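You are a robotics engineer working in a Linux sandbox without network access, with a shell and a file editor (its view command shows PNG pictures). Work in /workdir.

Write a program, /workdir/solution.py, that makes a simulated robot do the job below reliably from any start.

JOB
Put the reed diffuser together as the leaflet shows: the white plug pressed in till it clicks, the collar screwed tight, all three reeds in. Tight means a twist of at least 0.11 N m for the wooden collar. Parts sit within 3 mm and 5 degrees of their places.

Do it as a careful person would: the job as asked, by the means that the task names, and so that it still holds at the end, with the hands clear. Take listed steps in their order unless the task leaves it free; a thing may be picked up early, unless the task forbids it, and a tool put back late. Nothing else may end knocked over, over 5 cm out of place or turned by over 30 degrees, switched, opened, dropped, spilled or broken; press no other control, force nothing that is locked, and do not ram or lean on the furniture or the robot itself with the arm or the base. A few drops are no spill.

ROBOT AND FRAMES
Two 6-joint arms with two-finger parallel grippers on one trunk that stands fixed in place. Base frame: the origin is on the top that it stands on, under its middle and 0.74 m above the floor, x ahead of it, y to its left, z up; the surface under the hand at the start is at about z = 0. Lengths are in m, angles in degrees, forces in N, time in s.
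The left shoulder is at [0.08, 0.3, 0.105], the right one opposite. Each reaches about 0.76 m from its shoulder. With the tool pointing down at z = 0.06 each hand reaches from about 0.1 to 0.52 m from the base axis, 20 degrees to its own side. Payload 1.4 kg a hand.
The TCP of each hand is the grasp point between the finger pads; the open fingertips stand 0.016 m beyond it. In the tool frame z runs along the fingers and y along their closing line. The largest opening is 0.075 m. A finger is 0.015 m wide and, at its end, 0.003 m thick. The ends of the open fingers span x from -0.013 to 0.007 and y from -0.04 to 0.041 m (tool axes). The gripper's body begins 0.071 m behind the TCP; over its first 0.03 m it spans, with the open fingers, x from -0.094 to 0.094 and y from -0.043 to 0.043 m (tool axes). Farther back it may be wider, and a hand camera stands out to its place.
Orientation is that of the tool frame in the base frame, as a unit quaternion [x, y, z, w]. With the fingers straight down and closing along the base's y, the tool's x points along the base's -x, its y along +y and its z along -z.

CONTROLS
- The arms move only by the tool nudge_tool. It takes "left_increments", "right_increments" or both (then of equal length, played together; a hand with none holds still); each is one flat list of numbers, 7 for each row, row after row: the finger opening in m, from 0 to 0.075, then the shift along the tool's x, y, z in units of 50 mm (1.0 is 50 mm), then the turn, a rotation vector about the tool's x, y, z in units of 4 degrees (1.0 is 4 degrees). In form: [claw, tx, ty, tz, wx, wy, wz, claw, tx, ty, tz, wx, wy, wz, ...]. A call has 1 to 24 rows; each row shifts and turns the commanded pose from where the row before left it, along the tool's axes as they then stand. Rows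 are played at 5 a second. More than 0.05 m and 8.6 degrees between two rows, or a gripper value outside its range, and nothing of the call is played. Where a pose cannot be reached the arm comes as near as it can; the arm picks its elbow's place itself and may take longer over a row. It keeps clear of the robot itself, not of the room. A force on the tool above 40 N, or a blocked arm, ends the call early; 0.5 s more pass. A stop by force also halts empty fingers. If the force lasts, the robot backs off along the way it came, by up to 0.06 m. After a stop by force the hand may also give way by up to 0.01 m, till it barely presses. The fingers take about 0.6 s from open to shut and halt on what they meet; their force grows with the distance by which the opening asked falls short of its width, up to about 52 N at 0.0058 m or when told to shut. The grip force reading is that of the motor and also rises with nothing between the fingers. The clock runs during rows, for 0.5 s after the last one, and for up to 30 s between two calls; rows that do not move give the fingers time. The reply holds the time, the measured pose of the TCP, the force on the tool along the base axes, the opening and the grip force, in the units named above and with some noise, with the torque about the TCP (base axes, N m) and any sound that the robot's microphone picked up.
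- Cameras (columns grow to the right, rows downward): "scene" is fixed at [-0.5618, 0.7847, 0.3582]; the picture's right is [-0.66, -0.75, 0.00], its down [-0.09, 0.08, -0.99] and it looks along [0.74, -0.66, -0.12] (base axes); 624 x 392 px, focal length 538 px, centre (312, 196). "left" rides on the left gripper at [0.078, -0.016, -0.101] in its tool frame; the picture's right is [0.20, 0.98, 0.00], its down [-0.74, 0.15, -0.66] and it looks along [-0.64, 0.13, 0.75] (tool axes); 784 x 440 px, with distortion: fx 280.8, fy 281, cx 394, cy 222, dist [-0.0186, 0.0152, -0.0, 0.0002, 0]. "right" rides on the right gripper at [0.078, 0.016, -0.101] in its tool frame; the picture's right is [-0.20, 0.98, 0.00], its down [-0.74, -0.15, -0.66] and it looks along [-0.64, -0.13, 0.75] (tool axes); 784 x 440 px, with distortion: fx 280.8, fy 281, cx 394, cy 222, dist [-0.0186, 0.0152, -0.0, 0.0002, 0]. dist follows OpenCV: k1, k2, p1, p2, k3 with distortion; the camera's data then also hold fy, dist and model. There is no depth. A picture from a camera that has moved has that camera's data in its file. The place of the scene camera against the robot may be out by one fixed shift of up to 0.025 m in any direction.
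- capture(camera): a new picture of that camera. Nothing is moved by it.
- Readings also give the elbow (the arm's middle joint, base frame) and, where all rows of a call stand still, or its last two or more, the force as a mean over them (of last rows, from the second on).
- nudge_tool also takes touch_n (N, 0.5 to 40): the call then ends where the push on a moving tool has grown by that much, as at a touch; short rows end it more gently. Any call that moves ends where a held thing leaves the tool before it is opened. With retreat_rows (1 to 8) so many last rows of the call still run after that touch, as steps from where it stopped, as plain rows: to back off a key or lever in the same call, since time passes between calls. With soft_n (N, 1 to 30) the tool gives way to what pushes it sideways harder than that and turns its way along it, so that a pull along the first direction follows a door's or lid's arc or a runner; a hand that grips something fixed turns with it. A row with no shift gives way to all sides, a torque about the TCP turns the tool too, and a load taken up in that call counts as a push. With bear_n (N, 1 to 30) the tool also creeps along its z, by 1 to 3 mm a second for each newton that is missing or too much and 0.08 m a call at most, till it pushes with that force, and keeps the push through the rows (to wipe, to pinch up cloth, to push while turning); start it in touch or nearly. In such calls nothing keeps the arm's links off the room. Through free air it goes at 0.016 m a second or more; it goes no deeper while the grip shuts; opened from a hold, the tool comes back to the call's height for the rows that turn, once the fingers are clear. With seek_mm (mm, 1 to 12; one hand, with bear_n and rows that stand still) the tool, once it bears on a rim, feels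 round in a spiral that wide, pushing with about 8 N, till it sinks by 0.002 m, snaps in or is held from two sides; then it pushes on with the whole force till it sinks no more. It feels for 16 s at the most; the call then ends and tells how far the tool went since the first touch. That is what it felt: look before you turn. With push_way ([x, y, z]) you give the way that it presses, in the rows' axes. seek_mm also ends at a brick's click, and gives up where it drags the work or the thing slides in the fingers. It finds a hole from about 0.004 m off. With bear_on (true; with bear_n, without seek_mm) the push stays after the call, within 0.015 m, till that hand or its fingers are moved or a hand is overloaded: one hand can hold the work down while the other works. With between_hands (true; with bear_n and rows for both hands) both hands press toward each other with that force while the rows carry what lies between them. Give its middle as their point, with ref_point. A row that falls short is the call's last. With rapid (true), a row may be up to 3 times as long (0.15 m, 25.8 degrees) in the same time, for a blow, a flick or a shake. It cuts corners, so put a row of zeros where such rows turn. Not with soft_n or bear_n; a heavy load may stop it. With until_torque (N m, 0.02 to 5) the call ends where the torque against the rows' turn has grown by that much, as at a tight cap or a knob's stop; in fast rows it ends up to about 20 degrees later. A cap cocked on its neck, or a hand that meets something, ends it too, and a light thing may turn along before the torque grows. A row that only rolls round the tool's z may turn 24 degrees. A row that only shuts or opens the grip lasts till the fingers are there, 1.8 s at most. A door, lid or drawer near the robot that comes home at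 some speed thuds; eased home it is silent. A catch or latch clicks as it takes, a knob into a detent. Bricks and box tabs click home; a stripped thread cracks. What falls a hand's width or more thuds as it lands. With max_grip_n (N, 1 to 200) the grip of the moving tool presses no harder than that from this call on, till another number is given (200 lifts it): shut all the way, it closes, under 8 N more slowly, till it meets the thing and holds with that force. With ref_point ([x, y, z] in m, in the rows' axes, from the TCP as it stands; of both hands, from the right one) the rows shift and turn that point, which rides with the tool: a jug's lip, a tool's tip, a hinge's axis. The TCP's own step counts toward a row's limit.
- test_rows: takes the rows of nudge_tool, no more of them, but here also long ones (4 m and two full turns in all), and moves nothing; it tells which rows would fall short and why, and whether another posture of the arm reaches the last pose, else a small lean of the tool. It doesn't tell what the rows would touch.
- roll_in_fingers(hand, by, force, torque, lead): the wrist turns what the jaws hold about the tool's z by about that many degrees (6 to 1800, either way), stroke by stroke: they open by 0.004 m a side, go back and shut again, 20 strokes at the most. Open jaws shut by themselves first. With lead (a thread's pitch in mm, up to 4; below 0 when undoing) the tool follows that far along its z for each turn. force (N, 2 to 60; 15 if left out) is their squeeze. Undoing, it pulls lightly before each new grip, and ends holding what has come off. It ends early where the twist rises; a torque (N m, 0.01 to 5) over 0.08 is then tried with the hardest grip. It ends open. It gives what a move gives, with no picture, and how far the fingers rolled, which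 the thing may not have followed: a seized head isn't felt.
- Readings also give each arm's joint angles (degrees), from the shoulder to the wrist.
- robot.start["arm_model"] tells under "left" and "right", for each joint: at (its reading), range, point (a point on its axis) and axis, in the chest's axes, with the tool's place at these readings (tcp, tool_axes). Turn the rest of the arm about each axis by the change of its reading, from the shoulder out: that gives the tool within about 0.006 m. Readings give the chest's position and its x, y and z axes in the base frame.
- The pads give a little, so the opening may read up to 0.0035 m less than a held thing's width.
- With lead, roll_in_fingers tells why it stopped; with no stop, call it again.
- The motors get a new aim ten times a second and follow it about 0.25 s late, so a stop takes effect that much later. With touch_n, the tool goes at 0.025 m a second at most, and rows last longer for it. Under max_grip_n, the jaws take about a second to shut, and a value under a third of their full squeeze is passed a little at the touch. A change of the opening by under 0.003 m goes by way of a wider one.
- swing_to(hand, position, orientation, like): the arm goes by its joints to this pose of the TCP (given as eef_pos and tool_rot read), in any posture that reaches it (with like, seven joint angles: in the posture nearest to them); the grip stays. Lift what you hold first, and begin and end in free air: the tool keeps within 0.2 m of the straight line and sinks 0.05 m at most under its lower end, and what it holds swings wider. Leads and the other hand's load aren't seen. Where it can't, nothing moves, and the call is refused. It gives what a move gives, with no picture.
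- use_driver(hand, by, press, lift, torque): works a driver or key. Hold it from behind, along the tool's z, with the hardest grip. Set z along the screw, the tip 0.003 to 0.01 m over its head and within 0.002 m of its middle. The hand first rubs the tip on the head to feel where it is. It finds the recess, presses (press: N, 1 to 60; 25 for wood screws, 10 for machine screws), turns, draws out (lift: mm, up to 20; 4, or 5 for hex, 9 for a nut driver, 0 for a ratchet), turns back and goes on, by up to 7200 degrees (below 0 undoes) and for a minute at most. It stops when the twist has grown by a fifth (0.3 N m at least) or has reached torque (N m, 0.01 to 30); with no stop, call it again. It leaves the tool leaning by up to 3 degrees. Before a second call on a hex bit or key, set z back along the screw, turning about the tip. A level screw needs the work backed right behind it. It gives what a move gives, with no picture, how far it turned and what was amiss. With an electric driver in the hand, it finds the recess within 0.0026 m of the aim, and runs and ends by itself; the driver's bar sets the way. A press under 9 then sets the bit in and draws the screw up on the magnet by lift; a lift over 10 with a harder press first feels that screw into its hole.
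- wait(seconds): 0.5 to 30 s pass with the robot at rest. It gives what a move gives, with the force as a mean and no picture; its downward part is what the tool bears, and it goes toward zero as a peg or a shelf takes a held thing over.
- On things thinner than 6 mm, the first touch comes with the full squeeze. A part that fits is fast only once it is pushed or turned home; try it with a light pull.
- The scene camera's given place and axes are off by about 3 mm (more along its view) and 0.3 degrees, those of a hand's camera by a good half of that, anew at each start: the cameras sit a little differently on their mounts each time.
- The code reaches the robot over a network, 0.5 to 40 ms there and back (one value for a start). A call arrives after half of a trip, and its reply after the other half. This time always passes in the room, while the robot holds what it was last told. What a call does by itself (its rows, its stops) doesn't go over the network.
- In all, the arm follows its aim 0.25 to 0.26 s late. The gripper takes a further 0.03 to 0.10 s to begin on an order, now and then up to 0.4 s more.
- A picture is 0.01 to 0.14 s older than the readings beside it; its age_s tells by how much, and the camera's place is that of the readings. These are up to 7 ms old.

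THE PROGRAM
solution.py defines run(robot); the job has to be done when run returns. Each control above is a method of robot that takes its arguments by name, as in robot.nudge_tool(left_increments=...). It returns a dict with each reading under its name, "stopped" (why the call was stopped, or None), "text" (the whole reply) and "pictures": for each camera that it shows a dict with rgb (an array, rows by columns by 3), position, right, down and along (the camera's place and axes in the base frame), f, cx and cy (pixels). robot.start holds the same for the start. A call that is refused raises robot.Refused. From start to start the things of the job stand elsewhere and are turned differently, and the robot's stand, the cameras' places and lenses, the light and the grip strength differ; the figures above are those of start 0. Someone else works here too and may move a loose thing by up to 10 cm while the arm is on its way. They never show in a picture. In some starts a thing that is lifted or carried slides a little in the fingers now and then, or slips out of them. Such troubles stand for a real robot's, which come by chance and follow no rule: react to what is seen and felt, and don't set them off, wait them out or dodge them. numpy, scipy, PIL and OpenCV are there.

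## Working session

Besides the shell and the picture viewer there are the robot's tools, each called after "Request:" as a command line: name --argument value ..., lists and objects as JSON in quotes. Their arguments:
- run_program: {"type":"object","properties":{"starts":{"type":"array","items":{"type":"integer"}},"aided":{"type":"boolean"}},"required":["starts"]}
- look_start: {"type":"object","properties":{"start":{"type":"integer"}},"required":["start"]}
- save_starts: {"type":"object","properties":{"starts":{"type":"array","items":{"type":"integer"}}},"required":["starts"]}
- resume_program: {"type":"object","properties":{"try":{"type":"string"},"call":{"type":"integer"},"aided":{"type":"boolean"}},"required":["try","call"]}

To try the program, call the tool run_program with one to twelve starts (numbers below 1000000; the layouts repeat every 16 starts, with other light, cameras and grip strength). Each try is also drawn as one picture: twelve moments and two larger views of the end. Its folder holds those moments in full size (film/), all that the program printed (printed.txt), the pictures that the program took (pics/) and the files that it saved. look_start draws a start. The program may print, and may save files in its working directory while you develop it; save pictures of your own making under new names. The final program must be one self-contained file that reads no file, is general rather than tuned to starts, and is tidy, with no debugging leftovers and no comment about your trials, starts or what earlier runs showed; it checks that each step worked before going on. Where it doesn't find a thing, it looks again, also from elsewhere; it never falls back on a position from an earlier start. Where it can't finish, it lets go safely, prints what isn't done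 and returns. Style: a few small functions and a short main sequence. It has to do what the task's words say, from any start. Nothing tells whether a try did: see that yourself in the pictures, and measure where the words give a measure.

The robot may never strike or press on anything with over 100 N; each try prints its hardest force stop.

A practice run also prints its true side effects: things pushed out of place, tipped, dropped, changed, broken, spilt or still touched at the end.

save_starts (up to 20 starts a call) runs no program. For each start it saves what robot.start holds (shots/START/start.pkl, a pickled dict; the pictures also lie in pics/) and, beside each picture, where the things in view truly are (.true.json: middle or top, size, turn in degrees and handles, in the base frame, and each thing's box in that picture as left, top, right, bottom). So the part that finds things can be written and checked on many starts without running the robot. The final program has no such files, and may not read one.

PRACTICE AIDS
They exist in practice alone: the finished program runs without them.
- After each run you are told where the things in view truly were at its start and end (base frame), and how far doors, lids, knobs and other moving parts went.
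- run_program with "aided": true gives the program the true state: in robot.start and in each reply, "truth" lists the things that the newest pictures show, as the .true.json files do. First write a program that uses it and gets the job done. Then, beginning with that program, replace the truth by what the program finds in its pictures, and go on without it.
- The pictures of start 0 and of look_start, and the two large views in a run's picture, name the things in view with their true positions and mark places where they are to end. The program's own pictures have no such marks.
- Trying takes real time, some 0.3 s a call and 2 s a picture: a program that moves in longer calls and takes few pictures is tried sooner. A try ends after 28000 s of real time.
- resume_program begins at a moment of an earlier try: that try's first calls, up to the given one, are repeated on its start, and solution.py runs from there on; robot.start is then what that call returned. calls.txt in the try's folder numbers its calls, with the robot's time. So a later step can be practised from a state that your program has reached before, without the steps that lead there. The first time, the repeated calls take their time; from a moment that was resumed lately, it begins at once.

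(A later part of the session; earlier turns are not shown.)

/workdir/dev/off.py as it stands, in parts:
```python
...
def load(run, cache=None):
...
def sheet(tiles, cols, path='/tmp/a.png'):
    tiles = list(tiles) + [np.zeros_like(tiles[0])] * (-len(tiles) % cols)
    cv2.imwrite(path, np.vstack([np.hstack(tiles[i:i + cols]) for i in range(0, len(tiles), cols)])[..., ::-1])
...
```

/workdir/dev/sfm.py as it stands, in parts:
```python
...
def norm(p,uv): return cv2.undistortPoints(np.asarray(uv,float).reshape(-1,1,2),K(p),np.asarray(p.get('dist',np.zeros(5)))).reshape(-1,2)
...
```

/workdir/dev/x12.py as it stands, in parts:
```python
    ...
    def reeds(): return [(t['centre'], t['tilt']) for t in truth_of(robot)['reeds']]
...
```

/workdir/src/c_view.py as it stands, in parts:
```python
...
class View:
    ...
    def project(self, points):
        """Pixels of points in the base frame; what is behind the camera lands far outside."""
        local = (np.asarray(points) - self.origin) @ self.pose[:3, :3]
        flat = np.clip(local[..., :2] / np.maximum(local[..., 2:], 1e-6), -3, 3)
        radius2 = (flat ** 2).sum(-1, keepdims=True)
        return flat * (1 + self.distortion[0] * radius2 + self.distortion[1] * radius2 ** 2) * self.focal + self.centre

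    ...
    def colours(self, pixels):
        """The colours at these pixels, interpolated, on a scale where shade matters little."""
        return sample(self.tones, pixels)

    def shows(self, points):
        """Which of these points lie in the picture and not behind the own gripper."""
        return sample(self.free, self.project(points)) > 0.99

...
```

```bash
cd /workdir && cat src/f_fit.py dev/reedfit.py dev/tools.py dev/off.py
```

```text
# ---------------------------------------------------------------- fitting round parts to pictures

class Shape:
    """A round part as tubes (inner radius, outer radius, bottom, top), with z from the middle of its top face."""

    def __init__(self, tubes, circles):
        self.tubes, self.circles = np.array(tubes) / 1000, np.array(circles) / 1000
        self.radius, self.height = self.tubes[:, 1].max(), -self.tubes[:, 2].min()

    def edges(self, eye):
        """The points of its edges that can be seen from a place in its own frame, and their directions."""
        angles = np.linspace(0, 2 * np.pi, 48, endpoint=False)
        outward = np.c_[np.cos(angles), np.sin(angles), 0 * angles]
        points = [outward * radius + UP * z for radius, z in self.circles]
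        tangents = [np.cross(UP, outward)] * len(self.circles)
        for _, radius, bottom, top in self.tubes:
            if np.hypot(*eye[:2]) > 2 * radius:
                heights = np.arange(bottom + 0.002, top - 0.001, 0.002)
                for angle in np.arctan2(eye[1], eye[0]) + np.array([1, -1]) * np.arccos(radius / np.hypot(*eye[:2])):
                    points.append(radius * np.array([np.cos(angle), np.sin(angle), 0]) + UP * heights[:, None])
                    tangents.append(np.tile(UP, (len(heights), 1)))
        points, tangents = np.vstack(points), np.vstack(tangents)
        seen = ~self.hides(points, eye)
        return points[seen], tangents[seen]

    def hides(self, points, eye):
        steps = points[:, None] + unit(eye - points)[:, None] * np.geomspace(0.0004, 0.05, 30)[:, None]
        radius, z = np.hypot(steps[..., 0], steps[..., 1])[..., None], steps[..., 2:]
        inner, outer, bottom, top = self.tubes.T
        return ((radius > inner) & (radius < outer - 1e-5) & (z > bottom) & (z < top)).any((1, 2))


def edge_pixels(view, shape, pose):
    """The edge points in view: in the part's frame, in the picture, and their normals there."""
    points, tangents = shape.edges(carry(np.linalg.inv(pose), view.origin))
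    shown = view.shows(carry(pose, points))
    points, tangents = points[shown], tangents[shown]
    pixels = view.project(carry(pose, points))
    along = unit(view.project(carry(pose, points + 1e-4 * tangents)) - pixels)
    return points, pixels, along[:, ::-1] * [1, -1]


def contrast(view, pixels, normals):
    """How much the colour changes across the normals."""
    return np.linalg.norm(view.colours(pixels + normals) - view.colours(pixels - normals), axis=-1)


def nearest_edges(view, pixels, normals, reach):
    """How far along each normal the best edge lies, and its contrast."""
    offsets = np.arange(-2 * reach, 2 * reach + 0.01, 0.25)
    probes = pixels[:, None] + normals[:, None] * offsets[:, None]
    strength = sum(contrast(view, probes + side * normals[:, None, ::-1] * [1, -1], normals[:, None]) for side in (-1, 0, 1)) / 3
    padded = np.pad(strength, ((0, 0), (1, 1)), constant_values=9)
    peaks = (strength >= padded[:, :-2]) & (strength >= padded[:, 2:])
    best = (peaks * np.minimum(strength, 0.1 + strength / 4) * np.exp(-(offsets / reach) ** 2 / 2)).argmax(1)
    rows = np.arange(len(pixels))
    return offsets[best], strength[rows, best] * peaks[rows, best]


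def fit_shape(views, shape, pose, spread=(0.004, 0.004, 0.004, 5, 5), reaches=(4, 3, 2, 1.5, 1, 1)):
    """Lays a part's edges onto those in the pictures. Spread is how well its shift (m) and lean (degrees) are known.
    Returns the pose and the share of its edges that were found."""
    spread, x = np.array(spread), np.zeros(5)

    def posed(x):
        return shift(pose[:3, 3] + (x * spread)[:3], [*(x * spread)[3:], 0]) @ shift(-pose[:3, 3]) @ pose

    def misses(x):
        return np.concatenate([((view.project(carry(posed(x), points)) - pixels) * normals).sum(1) - offsets
                               for view, points, pixels, normals, offsets, _ in seen])

    for reach in reaches:
        seen = [(view, *edge_pixels(view, shape, posed(x))) for view in views]
        seen = [(*s, *nearest_edges(s[0], s[2], s[3], reach)) for s in seen if len(s[1])]
        if not seen:
            return pose, 0.0
        strength = np.concatenate([s[5] for s in seen])
        for _ in range(3):
            miss = misses(x)
            weight = np.minimum(strength / 0.1, 1) ** 2 / (1 + (miss / reach * 2) ** 2) / reach ** 2
            slopes = np.array([misses(x + step) - miss for step in np.eye(5) * 1e-3]).T / 1e-3
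            x = x - np.linalg.solve(slopes.T * weight @ slopes + np.eye(5), slopes.T * weight @ miss + x)
    return posed(x), np.mean((abs(misses(x)) < 1) & (strength > 0.04))


PLUG = Shape([(9.5, 15, -8, 0), (9.5, 12, -20, -8)], [(15, 0), (9.5, 0), (15, -8)])
COLLAR = Shape([(11, 21.5, -4, 0), (17.5, 21.5, -29, -4)], [(21.5, 0), (11, 0), (21.5, -29)])
RIM = Shape([(15.4, 15.5, -1, 0)], [(15.5, 0), (13, 0)])


REED_LENGTH, REED_RADIUS = 0.175, 0.0025


def trace_reed(view, foot, top, reach):
    """Looks for a dark rod near the line from foot to top. Returns, for the shown points of the line: their share of
    its length, and the pixel, normal and clearness of the rod's middle beside them."""
    shares = np.linspace(0.03, 0.97, 48)
    points = foot + shares[:, None] * (top - foot)
    shown = view.shows(points)
    if shown.sum() < 6:
        return None
    shares, points = shares[shown], points[shown]
    pixels = view.project(points)
    normals = unit(view.project(points + 1e-3 * (top - foot)) - pixels)[:, ::-1] * [1, -1]
    across = unit(np.cross(top - foot, points - view.origin))
    scale = ((view.project(points + 1e-4 * across) - pixels) * normals).sum(1) / 1e-4
    offsets = np.arange(-reach, reach + 1e-6, 0.0002)

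    def gray(aside):
        probes = pixels[:, None] + normals[:, None] * (scale[:, None] * offsets + np.reshape(aside, (-1, 1)))[..., None]
        return view.colours(probes).mean(-1)
    half = abs(scale) * REED_RADIUS
    left, right = gray(-half - 1) - gray(-half + 1), gray(half + 1) - gray(half - 1)
    dark = (2 * np.minimum(left, right) + left + right) / 4
    ends = np.arange(0, len(offsets), 2)
    along = (shares - shares[0]) / (shares[-1] - shares[0])
    lines = (ends[:, None, None] * (1 - along) + ends[None, :, None] * along).round().astype(int).reshape(-1, len(shares))
    rows = np.arange(len(shares))
    line = lines[np.minimum(dark, 0.1 + dark / 4)[rows, lines].sum(1).argmax()]
    near = np.where(abs(np.arange(len(offsets)) - line[:, None]) <= 4, dark, -1)
    return shares, pixels + normals * (scale * offsets[near.argmax(1)])[:, None], normals, near.max(1)


def find_end(view, end, outward, reach):
    """The pixel of a dark rod's end near this point, the rod's direction there and the end's clearness."""
    rim = unit(np.cross(np.cross(outward, end - view.origin), outward)) * REED_RADIUS
    rim = rim * np.sign((view.project(end + rim) - view.project(end)) @ (view.project(end + 1e-3 * outward) - view.project(end)))
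    points = end + rim + outward * np.arange(-reach, reach, 0.0002)[:, None]
    points = points[view.shows(points)]
    if len(points) < 10:
        return None
    pixels = view.project(points)
    way = unit(pixels[-1] - pixels[0])
    rise = sum(view.colours(pixels + k * way).mean(-1) * np.sign(k) for k in (-2, -1, 1, 2)) / 2
    return rim, pixels[rise.argmax()], way, rise.max()


def fit_reed(views, foot, way, spread=(0.003, 0.003, 0.003, 2, 2), reaches=(0.008, 0.003, 0.002), ends=(0,)):
    spread, x = np.array(spread), np.zeros(5)
    sides = np.linalg.svd(way[None])[2][1:]

    def line(x):
        new = unit(way + np.radians((x * spread)[3:]) @ sides) * REED_LENGTH
        middle = foot + way * REED_LENGTH * 0.7 + (x * spread)[:3]
        return middle - 0.7 * new, middle + 0.3 * new

    def misses(x):
        a, b = line(x)
        return np.concatenate([((v.project(a + s[:, None] * (b - a)) - p) * n).sum(1) for v, s, p, n, _ in traces]
                              + [[(v.project((a, b)[e] + rim) - p) @ n] for v, e, rim, p, n, _ in tips])
    for k, reach in enumerate(reaches):
        a, b = line(x)
        traces = [(v, *t) for v in views if (t := trace_reed(v, a, b, reach))]
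        tips = [(v, e, *t) for v in views for e in ends if k and (t := find_end(v, (a, b)[e], unit(b - a) * (2 * e - 1), reach * 3))]
        strength = np.concatenate([t[4] for t in traces] + [[t[5]] for t in tips])
        gain = np.concatenate([np.ones(len(t[1])) for t in traces] + [[8] for t in tips])
        for it in range(4):
            miss = misses(x)
            weight = gain * np.clip(strength / 0.1, 0, 1) ** 2 / (1 + (miss / (8, 3, 1, 1)[it]) ** 2)
            slopes = np.array([misses(x + step) - miss for step in np.eye(5) * 1e-3]).T / 1e-3
            x = x - np.linalg.solve(slopes.T * weight @ slopes + np.eye(5), slopes.T * weight @ miss + x)
    a, b = line(x)
    return a, unit(b - a), np.mean((abs(misses(x)) < 1) & (strength > 0.04)), misses(x)[len(strength) - len(tips):].round(2)


def rib_angle(views, top):
    angles, radii = np.radians(np.arange(360)), np.arange(0.002, 0.0085, 0.0005)
    points = top + np.stack([np.cos(angles)[:, None] * radii, np.sin(angles)[:, None] * radii, 0 * angles[:, None] * radii - 0.007], -1)
    light = sum(v.colours(v.project(points)).mean((1, 2)) for v in views).reshape(3, 120).mean(0)
    ridge = light - (np.roll(light, 20) + np.roll(light, -20)) / 2
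    return ridge.argmax(), ridge.max()


def align(view, shape, pose):
    """Turns the view so that it sees the part where it is known to be."""
    seen, q = fit_shape([view], shape, pose, (.003, .003, .003, .1, .1))
    a, b = unit(seen[:3, 3] - view.origin), unit(pose[:3, 3] - view.origin)
    view.pose = shift(view.origin, np.degrees(np.cross(a, b))) @ shift(-view.origin) @ view.pose
    return q, np.cross(a, b) * np.linalg.norm(pose[:3, 3] - view.origin) * 1000

import pickle, time
np.set_printoptions(precision=4, suppress=True, linewidth=170)
PARK = np.array([-10, -25, 85, 80, 90, 0.])
SURVEY = [[-15, -29, 99, 77, 80, -102], [-5, -10, 83, 83, 92, -108], [53, -25, 115, 74, 130, -108], [55, -6, 74, 80, 97, -93], [57, -16, 92, 78, 74, -13],
          [34, -3, 81, 82, 58, 67], [39, -1, 90, 76, 62, 99], [35, 16, 41, 83, 51, 101], [-24, -30, 102, 76, 71, 48]]
class Rec:
    def __init__(s, robot):
        s.robot, s.start, s.Refused, s.log = robot, robot.start, robot.Refused, [('start', {}, robot.start)]
    def __getattr__(s, name):
        def call(**kw):
            r = getattr(s.robot, name)(**kw); s.log.append((name, kw, r)); return r
        return call
    def dump(s, **extra):
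        pickle.dump(dict(log=s.log, **extra), open('log.pkl', 'wb'))
def survey(arms):
    views = []
    for arm in arms:
        views.append(View(arm, arm.robot.start['pictures'][arm.side]))
        p = arm.pose()[:3, 3]
        arm.move(tool_pose(p + UP * 0.03, 0, 10)); arm.move(tool_pose([p[0] - 0.01, p[1], 0.27], 0, 35))
        arm.swing(PARK)
    for arm in arms:
        for q in SURVEY:
            arm.swing(np.array(q, float)); views.append(arm.look())
        arm.swing(PARK)
    return views
def truth_of(robot):
    out = {}
    for _, _, r in robot.log:
        if r.get('truth'):
            reeds = [t for t in r['truth'] if t['name'] == 'diffuser reed']
            for t in r['truth']: out[t['name']] = t
            if len(reeds) == 3: out['reeds'] = reeds
    return out
def true_room(robot, arms):
    T = truth_of(robot); room = Room(arms); lf = T['diffuser leaflet']
    room.leaflet = shift([*lf['centre'][:2], 0]) @ turn('z', lf['yaw'] + 90)
    for n, k, r in (('diffuser bottle', 'bottle', .031), ('neck plug', 'plug', .018), ('wooden collar', 'collar', .026)):
        c = np.array(T[n]['centre']); h = T[n]['size'][2] / 2
        room.things[k] = [(c - UP * h, c + UP * (h - r * .6), r)]
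    for i, t in enumerate(T['reeds']):
        c = np.array(t['centre']); room.things[f'reed{i}'] = [(c - UP * .087, c + UP * .087, .006)]
    return room
def travel(room, arm, goal, **kw):
    q = arm.solve(goal) if goal.ndim == 2 else goal
    g = room.gauge(arm, **kw); assert g(q) > 0, ('blocked', g(q), q)
    route = find_route(g, arm.joints(arm.aim), q); assert route is not None
    s = arm.swing(*route)
    if s: print('STOP', s)
def begin(robot, key):
    """Calibrates, or in a resumed run loads the cached calibration."""
    robot = Rec(robot); path = f'/workdir/dev/cache_{key}.pkl'
    if 'arm_model' in robot.start and robot.start['t'] < 1:
        arms = [Arm(robot, s) for s in ('left', 'right')]
        calibrate(arms, survey(arms))
        pickle.dump((robot.start, [a.error for a in arms], [r for r in robot.log if r[0] == 'capture' and r[2].get('truth')]), open(path, 'wb'))
    else:
        now = robot.start; start, errors, log = pickle.load(open(path, 'rb')); robot.start = start
        robot.log = [(a, b, {'truth': c['truth']}) for a, b, c in log] + robot.log
        arms = [Arm(robot, s) for s in ('left', 'right')]
        now = robot.wait(seconds=0.5)
        for a, e in zip(arms, errors): a.set_error(e); a.reply = now; a.aim = a.read_pose()
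    return robot, arms
def state(arm, tag=''):
    r = arm.reply; d = arm.read_pose()[:3, 3] - arm.aim[:3, 3]
    odd = {k: v for k, v in r.items() if not any(k.startswith(x) for x in ('text', 'truth', 'pictures', 'chest', 'left_', 'right_', 'left joints', 'right joints')) and k != 't' and v}
    print(tag, 't', r['t'], 'p', (arm.pose()[:3, 3] * 1000).round(1), 'lag', (d * 1000).round(1), 'F', r.get(arm.side + '_mean force', r[arm.side + '_contact_force']), 'M', r[arm.side + '_moment'], 'w', r[arm.side + '_gripper_width'], r[arm.side + '_grip_force'], odd or '')
def tr(robot, *names):
    T = truth_of(robot); print('   truth', [(T[n]['centre'], T[n]['yaw'], T[n]['tilt']) for n in names])
def settle(arm, pose, tol=0.0005, n=3):
    for _ in range(n):
        err = pose @ np.linalg.inv(arm.pose()); d = pose[:3, 3] - arm.pose()[:3, 3]
        if np.linalg.norm(d) < tol: break
        arm.move(shift(d * .8) @ arm.aimed_pose())
def peek(arm, opening):
    o = arm.opening; arm.opening = opening; v = arm.look(); arm.opening = o; return v
def resync(arm): arm.aim = arm.read_pose()
def roll(arm, deg, step=8, **kw):
    n = int(np.ceil(abs(deg) / step)); rows = [arm.opening, 0, 0, 0, 0, 0, deg / n / 4] * n
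    arm.reply = arm.robot.nudge_tool(**{arm.side + '_increments': rows}, **kw); arm.aim = arm.aim @ turn('z', deg)
    if arm.reply['stopped']: resync(arm)
def down(arm): return (arm.pose()[:3, :3].T @ -UP).tolist()
def spin(arm, centre, deg, step=6, **kw):
    n = int(np.ceil(abs(deg) / step)); G = arm.aimed_pose()
    return arm.play([arm.solve(shift(centre) @ turn('z', -deg * k / n) @ shift(-centre) @ G) for k in range(1, n + 1)], **kw)
def moments(arm, n=4):
    rs = [arm.robot.wait(seconds=.5) for _ in range(n)]; arm.reply = rs[-1]
    return np.mean([r[arm.side + '_moment'] for r in rs], 0).round(3), np.mean([r[arm.side + '_mean force'] for r in rs], 0).round(1)
def yaws(arm):
    arm.robot.capture(camera=arm.side); T = truth_of(arm.robot); c, b = T['wooden collar'], T['diffuser bottle']
    return f"rel {(c['yaw'] - b['yaw'] + 180) % 360 - 180:.0f} b {b['yaw']:.0f} {b['centre'][:2]} {b['tilt']}"
def heading(arm): return round(float(np.degrees(np.arctan2(*-arm.pose()[1::-1, 0]))), 1)
STIFF = np.array([5., 5, 6, .55, .27, .25])
def jac(arm, q):
    G = arm.tool(q); J = []
    for s in np.eye(6) * .01:
        H = arm.tool(q + s); J.append(np.r_[H[:3, 3] - G[:3, 3], np.radians(rotation_of(H @ np.linalg.inv(G)))] / np.radians(.01))
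    return np.array(J).T
import glob, json, sys
for f in sorted(glob.glob('/workdir/src/[a-y]_*.py')): exec(compile(open(f).read(), f, 'exec'))
import pickle, time
np.set_printoptions(precision=4, suppress=True, linewidth=170)
def load(run, cache=None):
    d = pickle.load(open(f'/workdir/runs/{run}/log.pkl', 'rb')); log = d['log']
    class R: start = pickle.load(open(f'/workdir/dev/cache_{cache}.pkl', 'rb'))[0] if cache is not None else log[0][2]
    arms = [Arm(R, s) for s in ('left', 'right')]
    for a, e in zip(arms, d['errors']): a.set_error(np.r_[e, np.zeros(21 - len(e))])
    views = []; truth = {}
    for i, (name, kw, r) in enumerate(log):
        for a in arms:
            if name == 'nudge_tool' and a.side + '_increments' in kw: a.opening = kw[a.side + '_increments'][-7]
        if r.get('truth'):
            truth = dict(truth); truth.update({t['name']: t for t in r['truth']}); rs = [t for t in r['truth'] if t['name'] == 'diffuser reed']
            if len(rs) == 3: truth['reeds'] = rs
        if name == 'capture' and kw['camera'] != 'scene' and 'pictures' in r:
            v = View(arms[kw['camera'] == 'right'], r['pictures'][kw['camera']]); v.truth = truth; v.index = i; views.append(v)
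    return arms, views, d
def zoom(view, point, span, size=380, curves=(), gamma=1.0):
    """A virtual upright camera aimed at the point."""
    point = np.array(point, float); z = unit(point - view.origin); x = np.cross(z, UP) if abs(z[2]) < .985 else -view.pose[:3, 0]; x = unit(x - z * (x @ z)); y = np.cross(z, x)
    g = (np.arange(size) - size / 2 + .5) / size * span
    uv = view.project(point + g[None, :, None] * x + g[:, None, None] * y).astype(np.float32)
    im = cv2.remap(view.rgb, uv[..., 0], uv[..., 1], cv2.INTER_CUBIC); im = (255 * (im / 255.) ** gamma).astype(np.uint8)
    for c in curves:
        d = np.asarray(c) - view.origin; d = d * (np.linalg.norm(point - view.origin) / (d @ z))[:, None]
        for p in np.c_[d @ x, d @ y] / span * size + size / 2 - .5: cv2.circle(im, tuple((p * 16).astype(int).tolist()), 10, (0, 255, 0), -1, cv2.LINE_AA, 4)
    return im
def sheet(tiles, cols, path='/tmp/a.png'):
    tiles = list(tiles) + [np.zeros_like(tiles[0])] * (-len(tiles) % cols)
    cv2.imwrite(path, np.vstack([np.hstack(tiles[i:i + cols]) for i in range(0, len(tiles), cols)])[..., ::-1])
def ring(c, r, n=24): a = np.arange(n) * 2 * np.pi / n; return np.array(c) + r * np.c_[np.cos(a), np.sin(a), 0 * a]
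def edges3d(view, shape, pose): return carry(pose, edge_pixels(view, shape, pose)[0])
```

```bash
cd /workdir && for f in x4 x5 x10 x11 x12 x13; do echo "#### $f"; cat dev/$f.py; done; cat runs/019_start2/printed.txt | head -30; ls runs/019_start2 runs/019_start2/pics | head -60
```

```text
#### x4
def peek(arm, opening):
    o = arm.opening; arm.opening = opening; v = arm.look(); arm.opening = o; return v
def run(robot):
    robot, arms = begin(robot, 9); L, R = arms
    room = true_room(robot, arms); T = truth_of(robot); off = np.array([.007, .003, 0])
    try:
        c = np.array([*T['neck plug']['centre'][:2], .02]) + off
        b = np.array([*T['diffuser bottle']['centre'][:2], .1]) + off
        L.opening = 0.05
        travel(room, L, tool_pose(c + UP * 0.04, 0, 0)); v = L.look()
        P, q = fit_shape([v], PLUG, shift(c), (.004, .004, .001, .5, .5)); print('plug', P[:3, 3], q)
        G = tool_pose(P[:3, 3] + UP * 0.009, 0, 0); L.move(G, step=.01); settle(L, G)
        L.opening = 0.0; L.play([], still=5, max_grip_n=45); state(L, 'shut')
        L.move(shift(UP * 0.11) @ G)
        G = tool_pose(b + UP * 0.04, -40, 0); print(L.move(G)); state(L)
        v = peek(L, .03); tr(robot, 'neck plug', 'diffuser bottle')
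        P, q = fit_shape([v], PLUG, v.tool @ shift([0, 0, .0105]) @ turn('x', 180)); H = np.linalg.inv(v.tool) @ P; print('in hand', H[:3, 2:].T.ravel(), q, P[:3, 2:].T.ravel())
        B, q = fit_shape([v], RIM, shift(b), (.004, .004, .001, .5, .5)); print('rim', B[:3, 3], q)
        G = shift(B[:3, 3] + UP * .023 - P[:3, 3]) @ v.tool; L.move(G); settle(L, G); state(L); v = peek(L, .03); tr(robot, 'neck plug', 'diffuser bottle')
        P, q = fit_shape([v], PLUG, v.tool @ H); B, q2 = fit_shape([v], RIM, B, (.004, .004, .001, .5, .5)); print(P[:3, 3], q, B[:3, 3], q2)
        for f in (3, 6, 10, 15, 20, 30):
            s = L.play([], still=8, bear_n=f); state(L, f'bear {f}'); peek(L, .03); tr(robot, 'neck plug', 'diffuser bottle')
    finally:
        robot.dump(errors=[a.error for a in arms])
#### x5
def run(robot):
    robot, arms = begin(robot, 9); L, R = arms
    room = true_room(robot, arms); T = truth_of(robot); off = np.array([.007, .003, 0])
    try:
        c = np.array([*T['wooden collar']['centre'][:2], .029]) + off
        b = np.array([.2075, .039, .108])
        L.opening = 0.06; L.play([], still=3); L.move(shift(UP * .03) @ L.pose()); resync(L)
        v = L.look(); P, q = fit_shape([v], PLUG, shift(b), (.004, .004, .001, .5, .5)); print('plug', P[:3, 2:].T.ravel(), q)
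        L.opening = 0.07
        travel(room, L, tool_pose(c + UP * 0.035, -35, 14)); v = L.look()
        C, q = fit_shape([v], COLLAR, shift(c), (.004, .004, .001, .5, .5)); print('collar', C[:3, 3], q)
        G = tool_pose(C[:3, 3] - UP * 0.004, -35, 14); L.move(G, step=.01); settle(L, G); H = np.linalg.inv(G) @ C
        L.opening = 0.0; L.play([], still=5, max_grip_n=30); state(L, 'shut')
        L.move(tool_pose([.38, .02, .15], -35, 14))
        G = tool_pose(P[:3, 3] + UP * 0.035, -10, 14); print(L.move(G)); state(L)
        v = peek(L, .043); tr(robot, 'wooden collar', 'diffuser bottle')
        C, q = fit_shape([v], COLLAR, v.tool @ H); H = np.linalg.inv(v.tool) @ C; print('in hand', H[:3, 2:].T.ravel(), q, C[:3, 2:].T.ravel())
        G = shift(P[:3, 3] + UP * .032 - C[:3, 3]) @ v.tool; L.move(G); settle(L, G); state(L); v = peek(L, .043); tr(robot, 'wooden collar', 'diffuser bottle')
        for f in (3, 3, 6):
            s = L.play([], still=8, bear_n=f, push_way=down(L)); state(L, f'bear {f}'); peek(L, .043); tr(robot, 'wooden collar', 'diffuser bottle')
        for k in range(3):
            print(spin(L, P[:3, 3], 30, bear_n=6, push_way=down(L), until_torque=.3)); state(L, 'roll'); peek(L, .043); tr(robot, 'wooden collar', 'diffuser bottle')
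    finally:
        robot.dump(errors=[a.error for a in arms])
#### x10
def run(robot):
    robot, arms = begin(robot, 9); L, R = arms; data = []
    try:
        L.opening = 0.0; L.play([], still=2, max_grip_n=200); resync(L); G = L.aimed_pose(); p = G[:3, 3].copy()
        want = np.array([0, 0, 20., 0, 0, 0]); asked = want.copy() * .6
        for k, a in enumerate([0, 0, 0, 0, 6, 12, 18, 24, 28, 32, 36, 40, 44, 48, 52, 56]):
            q = L.solve(shift(p) @ turn('z', -a) @ shift(-p) @ G)
            L.play([q - jac(L, q).T @ asked / STIFF]); first = L.reply
            M, F = moments(L, 2); miss = want - np.r_[F, M]; miss[5] = 0
            asked += miss * .6
            cop = np.array([-M[1] + F[0] * .107, M[0] + F[1] * .107]) / F[2] * 1000
            print(a, heading(L), F, M, first['left_moment'][2], 'cop', cop.round(), (L.pose()[:3, 3] * 1000).round(1), yaws(L))
    finally:
        robot.dump(errors=[a.error for a in arms], data=data)
#### x11
def watch(room, arm, target, azimuth, dist=.2, elev=35):
    g = room.gauge(arm); best = None
    for hd in range(-180, 180, 10):
        for l in (0, 15, 30, 45):
            for e in (elev - 8, elev, elev + 8):
                eye = target + dist * np.array([np.cos(np.radians(azimuth)) * np.cos(np.radians(e)), np.sin(np.radians(azimuth)) * np.cos(np.radians(e)), np.sin(np.radians(e))])
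                G = tool_pose([0, 0, 0], hd, l); G = shift(eye - (G @ arm.lens())[:3, 3]) @ G
                loc = carry(np.linalg.inv(G @ arm.lens()), target + UP * .02); uv = loc[:2] / loc[2]
                if loc[2] < 0 or abs(uv[0]) > .9 or not -.5 < uv[1] < -.15: continue
                q = arm.solve(G); c = g(q)
                if c > .03 and (best is None or min(c, .06) - abs(uv[0]) * .03 > best[0]): best = (min(c, .06) - abs(uv[0]) * .03, q)
    return best[1]
def run(robot):
    robot, arms = begin(robot, 9); L, R = arms
    room = true_room(robot, arms); T = truth_of(robot); off = np.array([.008, .003, 0])
    def reeds(): return [(t['centre'], t['tilt']) for t in truth_of(robot)['reeds']]
    try:
        L.opening = 0.07; L.play([], still=3); L.move(shift(UP * .035) @ L.pose()); resync(L)
        L.move(tool_pose([.25, .039, .14], 0, 0)); v = L.look()
        C, q = fit_shape([v], COLLAR, shift([.205, .039, .112]), (.003, .003, .002, .3, .3)); top = C[:3, 3]; rib = rib_angle([v], top); print('collar', top, q, rib)
        room.things = {k: r for k, r in room.things.items() if k.startswith('reed')}; room.things['bottle'] = [(top * [1, 1, 0], top - UP * .02, .031)]
        travel(room, L, PARK); travel(room, L, watch(room, L, top, 125))
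        r0 = np.array(T['reeds'][0]['centre']) + off; foot = r0 - UP * .088
        R.opening = .03; G = tool_pose(foot + UP * .13, 80, 25) @ shift([0, 0, -.004])
        travel(room, R, G @ shift([0, 0, -.06])); v = R.look()
        foot, way, q, m = fit_reed([v], foot, UP, (.003, .003, .0005, 1, 1), ends=(1,)); print('reed', foot, way, q, m)
        G = tool_pose(foot + way * .13, 80, 25) @ shift([0, 0, -.004]); R.move(G, step=.012); settle(R, G); R.look()
        R.opening = 0; R.play([], still=2, max_grip_n=30); state(R); G = R.pose(); H = np.linalg.inv(G); foot, way = carry(H, foot), H[:3, :3] @ way
        R.move(shift(UP * .045) @ G, step=.01); state(R)
        G = tool_pose(top + [0, -.045, .14], 70, 25); R.move(shift(UP * .1) @ R.pose()); R.move(G); state(R)
        vs = [peek(R, .005), L.look()]; print(reeds()[0]); G = vs[0].tool
        for v in vs:
            C, q = fit_shape([v], COLLAR, shift(top), (.003, .003, .001, .2, .2)); print('collar', C[:3, 3], q)
        a, w, q, m = fit_reed(vs, carry(G, foot), G[:3, :3] @ way); print('expected', carry(G, foot), G[:3, :3] @ way, 'seen', a, w, q, m)
    finally:
        robot.dump(errors=[a.error for a in arms])
#### x12
def run(robot):
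    robot, arms = begin(robot, 9); L, R = arms
    def reeds(): return [(t['centre'], t['tilt']) for t in truth_of(robot)['reeds']]
    try:
        R.opening = 0; L.opening = .07; top = np.array([.2055, .0398, .113])
        vs = [peek(R, .005), L.look()]; G = vs[0].tool
        top = fit_shape(vs[:1], COLLAR, shift(top), (.003, .003, .0001, .1, .1))[0][:3, 3]
        print(top, [align(v, COLLAR, shift(top)) for v in vs])
        a, w, q, m = fit_reed(vs, np.array([.207, 0, .122]), unit(np.array([0, -.013, 1]))); print(a, w, q, m)
        tip = carry(np.linalg.inv(G), a)
        L.move(shift([-.03, .06, .03]) @ L.pose())
        def hover(off, ang=202):
            u = np.array([np.cos(np.radians(ang)), np.sin(np.radians(ang)), 0]); t = top + u * (.0055 + off[0] / 1000) + np.cross(UP, u) * off[1] / 1000 + UP * .004
            P = shift(t - carry(G, tip)) @ G; R.move(P, step=.015); settle(R, P, .0003); return P
        for off in ([0, 0], [2, 0], [-2, 0], [0, 2], [0, -2], [3, 0], [0, 3], [0, -3], [4, 0], [-4, 0]):
            P = hover(off); s = R.move(shift(-UP * .022) @ R.aimed_pose(), step=.004, still=3); R.robot.capture(camera='right'); z = reeds()[0]; d = carry(R.pose(), tip) - top
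            print(off, s and s[:30], (d * 1000).round(1), z, R.reply['right_mean force'], R.reply.get('heard', ''))
            R.move(P); R.robot.capture(camera='right'); print('    ', reeds()[0])
    finally:
        robot.dump(errors=[a.error for a in arms])
#### x13
def run(robot):
    robot = Rec(robot); arms = [Arm(robot, s) for s in ('left', 'right')]
    try:
        pts = calibrate(arms, survey(arms)); print(len(pts))
    finally:
        robot.dump(errors=[a.error for a in arms])
5469
runs/019_start2:
calls.txt
film
film.png
log.pkl
pics
printed.txt
solution.py

runs/019_start2/pics:
000_left.json
000_left.png
000_right.json
000_right.png
000_scene.json
000_scene.png
011_left.json
011_left.png
014_left.json
014_left.png
018_left.json
018_left.png
021_left.json
021_left.png
025_left.json
025_left.png
029_left.json
029_left.png
032_left.json
032_left.png
036_left.json
036_left.png
039_left.json
039_left.png
044_right.json
044_right.png
048_right.json
048_right.png
051_right.json
051_right.png
055_right.json
055_right.png
058_right.json
058_right.png
062_right.json
062_right.png
065_right.json
065_right.png
069_right.json
069_right.png
073_right.json
073_right.png
```

Request:
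run_program --starts '[9,13,14,15]' --aided true

```text
start 9: the program ran to its end; ended at 74 s after 62 calls; force stops 0; side effects: none; picture: runs/020_start9/film.png
truly, at the start (base frame, m): diffuser bottle middle [0.199, 0.036, 0.05], turned 112.0 degrees; diffuser reed middle [0.285, -0.108, 0.097], turned -91.0 degrees; diffuser reed middle [0.318, -0.159, 0.097], turned -91.0 degrees; diffuser reed middle [0.352, -0.21, 0.097], turned -91.0 degrees; neck plug middle [0.319, 0.079, 0.01], turned 81.0 degrees; wooden collar middle [0.403, 0.006, 0.015], turned 14.0 degrees; collar board middle [0.297, 0.192, 0.005], turned -89.0 degrees; reed board middle [0.317, -0.158, 0.02], turned -91.0 degrees; diffuser leaflet middle [0.581, 0.024, 0.133], turned -90.0 degrees
truly, at the end (base frame, m): diffuser bottle middle [0.199, 0.036, 0.05], turned 112.0 degrees; diffuser reed middle [0.285, -0.108, 0.097], turned -91.0 degrees; diffuser reed middle [0.318, -0.159, 0.097], turned -91.0 degrees; diffuser reed middle [0.352, -0.21, 0.097], turned -91.0 degrees; neck plug middle [0.319, 0.079, 0.01], turned 81.0 degrees; wooden collar middle [0.403, 0.006, 0.015], turned 14.0 degrees; collar board middle [0.297, 0.192, 0.005], turned -89.0 degrees; reed board middle [0.317, -0.158, 0.02], turned -91.0 degrees
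5073

start 13: the program ran to its end; ended at 74 s after 62 calls; force stops 0; side effects: none; picture: runs/020_start13/film.png
truly, at the start (base frame, m): diffuser bottle middle [0.186, -0.191, 0.05], turned 147.0 degrees; diffuser reed middle [0.282, -0.217, 0.097], turned -90.0 degrees; diffuser reed middle [0.317, -0.271, 0.097], turned -90.0 degrees; diffuser reed middle [0.35, -0.321, 0.097], turned -90.0 degrees; neck plug middle [0.307, 0.043, 0.019], turned 93.0 degrees; reed board middle [0.315, -0.27, 0.02], turned -90.0 degrees; collar board middle [0.312, 0.043, 0.005], turned -86.0 degrees; diffuser leaflet middle [0.587, -0.041, 0.133], turned -93.0 degrees
truly, at the end (base frame, m): diffuser bottle middle [0.186, -0.191, 0.05], turned 147.0 degrees; diffuser reed middle [0.282, -0.217, 0.097], turned -90.0 degrees; diffuser reed middle [0.317, -0.271, 0.097], turned -90.0 degrees; diffuser reed middle [0.35, -0.321, 0.097], turned -90.0 degrees; neck plug middle [0.307, 0.043, 0.019], turned 93.0 degrees; wooden collar middle [0.19, -0.104, 0.015], turned -118.0 degrees; reed board middle [0.315, -0.27, 0.02], turned -90.0 degrees; collar board middle [0.312, 0.043, 0.005], turned -86.0 degrees
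6567

start 14: the program ran to its end; ended at 74 s after 62 calls; force stops 0; side effects: none; picture: runs/020_start14/film.png
truly, at the start (base frame, m): diffuser bottle middle [0.129, 0.047, 0.05], turned 103.0 degrees; diffuser reed middle [0.232, -0.121, 0.097], turned -90.0 degrees; diffuser reed middle [0.267, -0.171, 0.097], turned -90.0 degrees; diffuser reed middle [0.303, -0.219, 0.097], turned -90.0 degrees; wooden collar middle [0.342, 0.24, 0.019], turned 170.0 degrees; reed board middle [0.265, -0.17, 0.02], turned -90.0 degrees; collar board middle [0.256, 0.156, 0.005], turned -90.0 degrees; diffuser leaflet middle [0.526, 0.013, 0.133], turned -87.0 degrees; sample candle middle [0.206, -0.395, -0.161], turned -90.0 degrees; box leaflet middle [0.799, -0.27, 0.013], turned -90.0 degrees
truly, at the end (base frame, m): diffuser bottle middle [0.129, 0.047, 0.05], turned 103.0 degrees; diffuser reed middle [0.232, -0.121, 0.097], turned -90.0 degrees; diffuser reed middle [0.267, -0.171, 0.097], turned -90.0 degrees; diffuser reed middle [0.303, -0.219, 0.097], turned -90.0 degrees; wooden collar middle [0.342, 0.24, 0.019], turned 170.0 degrees; reed board middle [0.265, -0.17, 0.02], turned -90.0 degrees; collar board middle [0.256, 0.156, 0.005], turned -90.0 degrees
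4764

start 15: the program ran to its end; ended at 73 s after 62 calls; force stops 0; side effects: none; picture: runs/020_start15/film.png
truly, at the start (base frame, m): diffuser bottle middle [0.24, -0.319, 0.05], turned 65.0 degrees; diffuser reed middle [0.232, -0.109, 0.097], turned -90.0 degrees; diffuser reed middle [0.267, -0.159, 0.097], turned -90.0 degrees; diffuser reed middle [0.302, -0.209, 0.097], turned -90.0 degrees; neck plug middle [0.366, 0.045, 0.01], turned -162.0 degrees; wooden collar middle [0.242, 0.214, 0.024], turned 170.0 degrees; collar board middle [0.251, 0.193, 0.005], turned -108.0 degrees; reed board middle [0.265, -0.158, 0.02], turned -90.0 degrees; diffuser leaflet middle [0.525, 0.014, 0.133], turned -86.0 degrees
truly, at the end (base frame, m): diffuser bottle middle [0.24, -0.319, 0.05], turned 65.0 degrees; diffuser reed middle [0.232, -0.109, 0.097], turned -90.0 degrees; diffuser reed middle [0.267, -0.159, 0.097], turned -90.0 degrees; diffuser reed middle [0.302, -0.209, 0.097], turned -90.0 degrees; neck plug middle [0.366, 0.045, 0.01], turned -162.0 degrees; wooden collar middle [0.242, 0.214, 0.024], turned 170.0 degrees; collar board middle [0.251, 0.193, 0.005], turned -108.0 degrees; reed board middle [0.265, -0.158, 0.02], turned -90.0 degrees
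5553
```

```bash
cd /workdir && cat > /tmp/s.py <<'E'
exec(open('/workdir/dev/off.py').read())
arms, views, d = load('019_start2')
sheet([cv2.resize(v.rgb, None, fx=.5, fy=.5, interpolation=cv2.INTER_AREA) for v in views], 4)
for v in views[-1:]:
    for k,t in v.truth.items():
        if k!='reeds': print(k, t['centre'], t['size'], t.get('tilt'))
E
python /tmp/s.py
```

```text
diffuser bottle [0.206, -0.022, 0.05] [0.058, 0.058, 0.1] 0
diffuser reed [0.352, -0.221, 0.097] [0.005, 0.005, 0.175] 1
wooden collar [0.266, 0.302, 0.015] [0.043, 0.043, 0.029] 0
collar board [0.315, 0.17, 0.005] [0.15, 0.15, 0.009] 0
reed board [0.315, -0.17, 0.02] [0.15, 0.15, 0.039] 0
diffuser leaflet [0.604, 0.079, 0.133] [0.42, 0.193, 0.265] 0
neck plug [0.256, 0.07, 0.01] [0.03, 0.03, 0.02] 0
```

View /tmp/a.png

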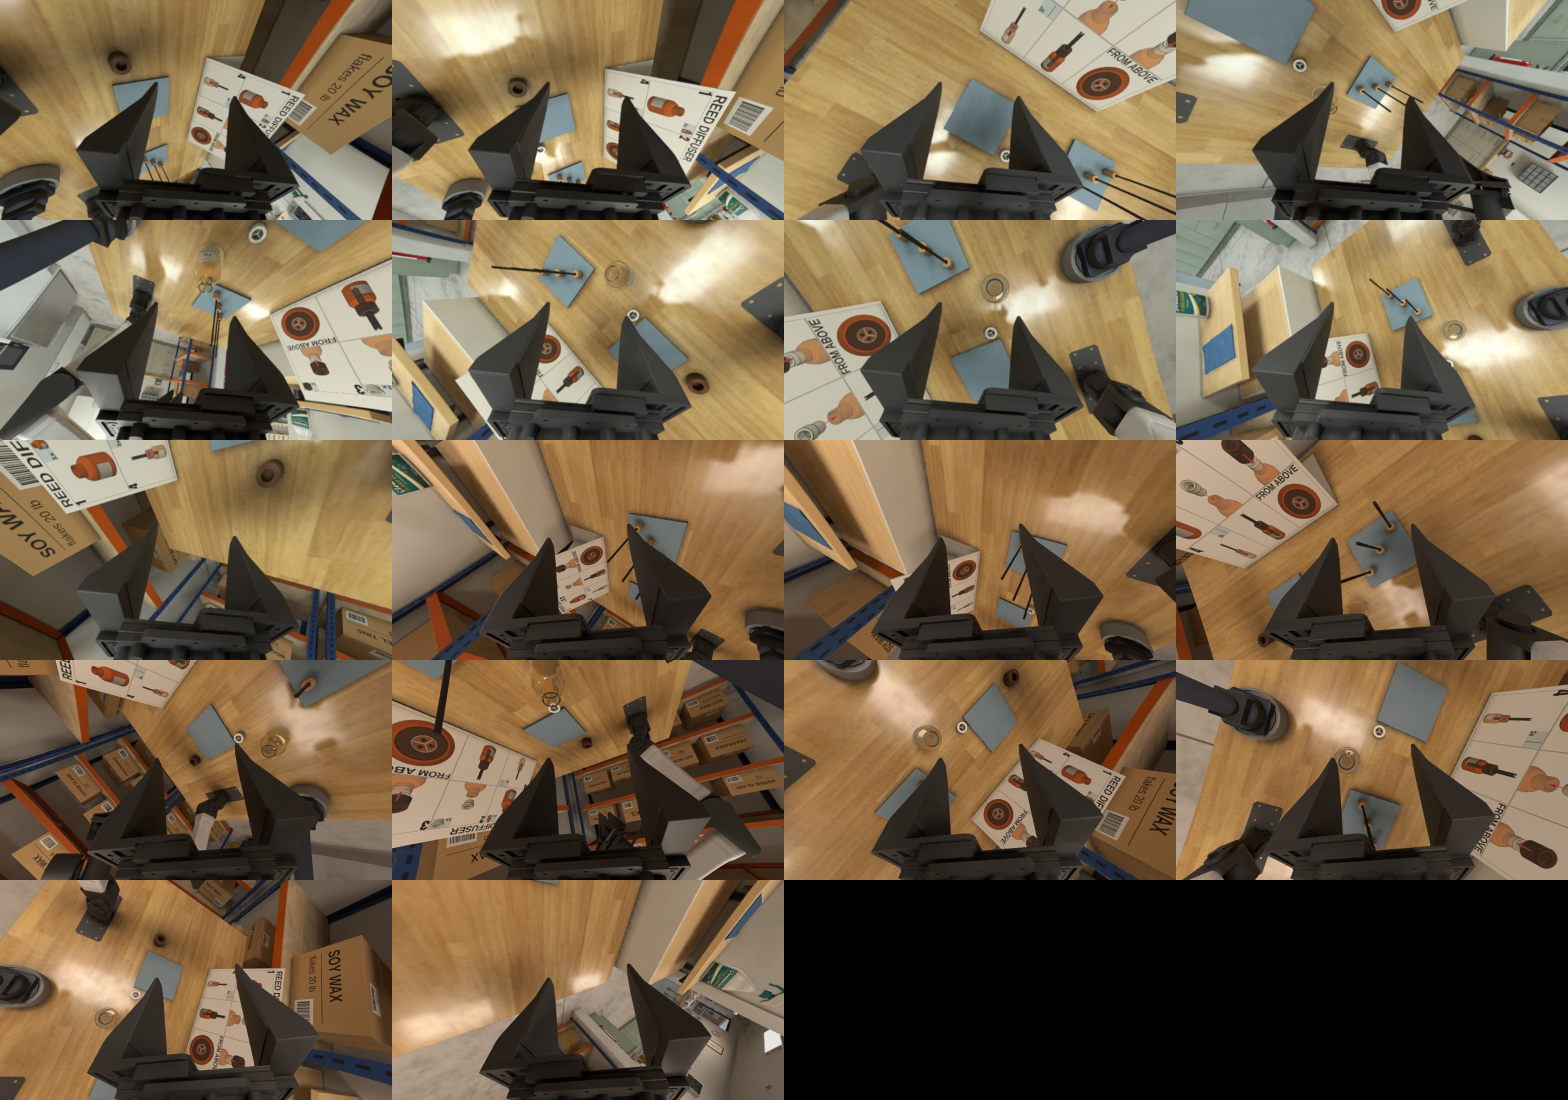

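```bash
cd /workdir && cat >> dev/off.py <<'E'
SURV = {s: (f'020_start{s}' if s in (9, 13, 14, 15) else f'019_start{s}') for s in range(16)}
def all_truth(d):
    T = {}; reeds = []
    for _, _, r in d['log']:
        for t in r.get('truth') or []:
            if t['name'] == 'diffuser reed':
                if not any(np.linalg.norm(np.subtract(t['centre'], u['centre'])) < .02 for u in reeds): reeds.append(t)
            else: T[t['name']] = t
    T['reeds'] = reeds
    return T
E
cat > /tmp/s.py <<'E'
exec(open('/workdir/dev/off.py').read())
import warnings; warnings.simplefilter('ignore')
tiles=[]
for s in range(16):
    arms, views, d = load(SURV[s]); T = all_truth(d)
    xs = np.arange(.62,-.12,-.003); ys = np.arange(.6,-.6,-.003)
    P = np.stack([xs[:,None]+0*ys, ys+0*xs[:,None], 0*xs[:,None]+0*ys+.015],-1)
    C = np.array([np.where(v.shows(P)[...,None], v.colours(v.project(P))**2, np.nan) for v in views])
    im = np.nan_to_num(np.nanmedian(C,0))*255
    im = im.astype(np.uint8).copy(); cv2.putText(im,str(s),(5,20),0,.6,(255,255,255),2)
    tiles.append(im)
    print(s, {k.split()[-1] if 'board' not in k else k: (T[k]['centre'], T[k].get('tilt')) for k in ('diffuser bottle','neck plug','wooden collar') if k in T}, [t['centre'][:2] for t in T['reeds']])
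sheet(tiles,4)
E
python /tmp/s.py
```

```text
0 {'bottle': ([0.249, -0.041, 0.05], 0), 'plug': ([0.427, -0.069, 0.01], 0), 'collar': ([0.424, 0.019, 0.015], 0)} [[0.268, -0.198], [0.318, -0.233], [0.369, -0.267]]
1 {'bottle': ([0.268, 0.018, 0.05], 0), 'plug': ([0.372, 0.279, 0.01], 0), 'collar': ([0.349, 0.102, 0.02], 16)} [[0.203, -0.099], [0.251, -0.136], [0.299, -0.174]]
2 {'bottle': ([0.206, -0.022, 0.05], 0), 'plug': ([0.256, 0.07, 0.01], 0), 'collar': ([0.266, 0.302, 0.015], 0)} [[0.352, -0.221], [0.282, -0.121], [0.317, -0.171]]
3 {'bottle': ([0.419, 0.123, 0.05], 0), 'plug': ([0.188, 0.145, 0.01], 0), 'collar': ([0.401, 0.349, 0.024], 0)} [[0.269, -0.048], [0.317, -0.086], [0.365, -0.123]]
4 {'bottle': ([0.324, 0.061, 0.05], 0), 'plug': ([0.245, 0.353, 0.01], 0), 'collar': ([0.186, 0.246, 0.024], 0)} [[0.18, -0.07], [0.213, -0.121], [0.246, -0.172]]
5 {'bottle': ([0.359, -0.012, 0.05], 0), 'plug': ([0.423, 0.066, 0.01], 0), 'collar': ([0.297, 0.189, 0.024], 0)} [[0.269, -0.106], [0.311, -0.15], [0.353, -0.195]]
6 {'bottle': ([0.389, 0.092, 0.05], 0), 'plug': ([0.404, 0.17, 0.01], 0), 'collar': ([0.378, 0.275, 0.02], 18)} [[0.253, -0.061], [0.3, -0.101], [0.346, -0.141]]
7 {'bottle': ([0.316, -0.093, 0.05], 0), 'plug': ([0.154, -0.204, 0.01], 0), 'collar': ([0.22, 0.052, 0.024], 0)} [[0.227, -0.221], [0.267, -0.271], [0.303, -0.321]]
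8 {'bottle': ([0.088, -0.058, 0.05], 0), 'plug': ([0.038, 0.109, 0.01], 0), 'collar': ([0.339, 0.025, 0.015], 0)} [[0.182, -0.171], [0.217, -0.221], [0.252, -0.271]]
9 {'bottle': ([0.199, 0.036, 0.05], 0), 'plug': ([0.319, 0.079, 0.01], 0), 'collar': ([0.403, 0.006, 0.015], 0)} [[0.285, -0.108], [0.318, -0.159], [0.352, -0.21]]
10 {'bottle': ([0.264, -0.05, 0.05], 0), 'plug': ([0.258, 0.124, 0.019], 0), 'collar': ([0.231, 0.196, 0.02], 16)} [[0.232, -0.171], [0.302, -0.271], [0.267, -0.217]]
11 {'bottle': ([0.294, 0.037, 0.05], 0), 'plug': ([0.235, 0.307, 0.01], 0), 'collar': ([0.103, 0.116, 0.015], 0)} [[0.169, -0.121], [0.212, -0.165], [0.255, -0.208]]
12 {'bottle': ([0.131, 0.152, 0.05], 0), 'plug': ([0.14, 0.003, 0.01], 0), 'collar': ([0.389, 0.116, 0.015], 0)} [[0.235, -0.064], [0.269, -0.114], [0.303, -0.165]]
13 {'bottle': ([0.186, -0.191, 0.05], 0), 'plug': ([0.307, 0.043, 0.019], 0), 'collar': ([0.19, -0.104, 0.015], 0)} [[0.282, -0.217], [0.317, -0.271], [0.35, -0.321]]
14 {'bottle': ([0.129, 0.047, 0.05], 0), 'plug': ([0.154, -0.113, 0.01], 0), 'collar': ([0.342, 0.24, 0.019], 14)} [[0.232, -0.121], [0.267, -0.171], [0.303, -0.219]]
15 {'bottle': ([0.24, -0.319, 0.05], 0), 'plug': ([0.366, 0.045, 0.01], 0), 'collar': ([0.242, 0.214, 0.024], 0)} [[0.232, -0.109], [0.267, -0.159], [0.302, -0.209]]
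```

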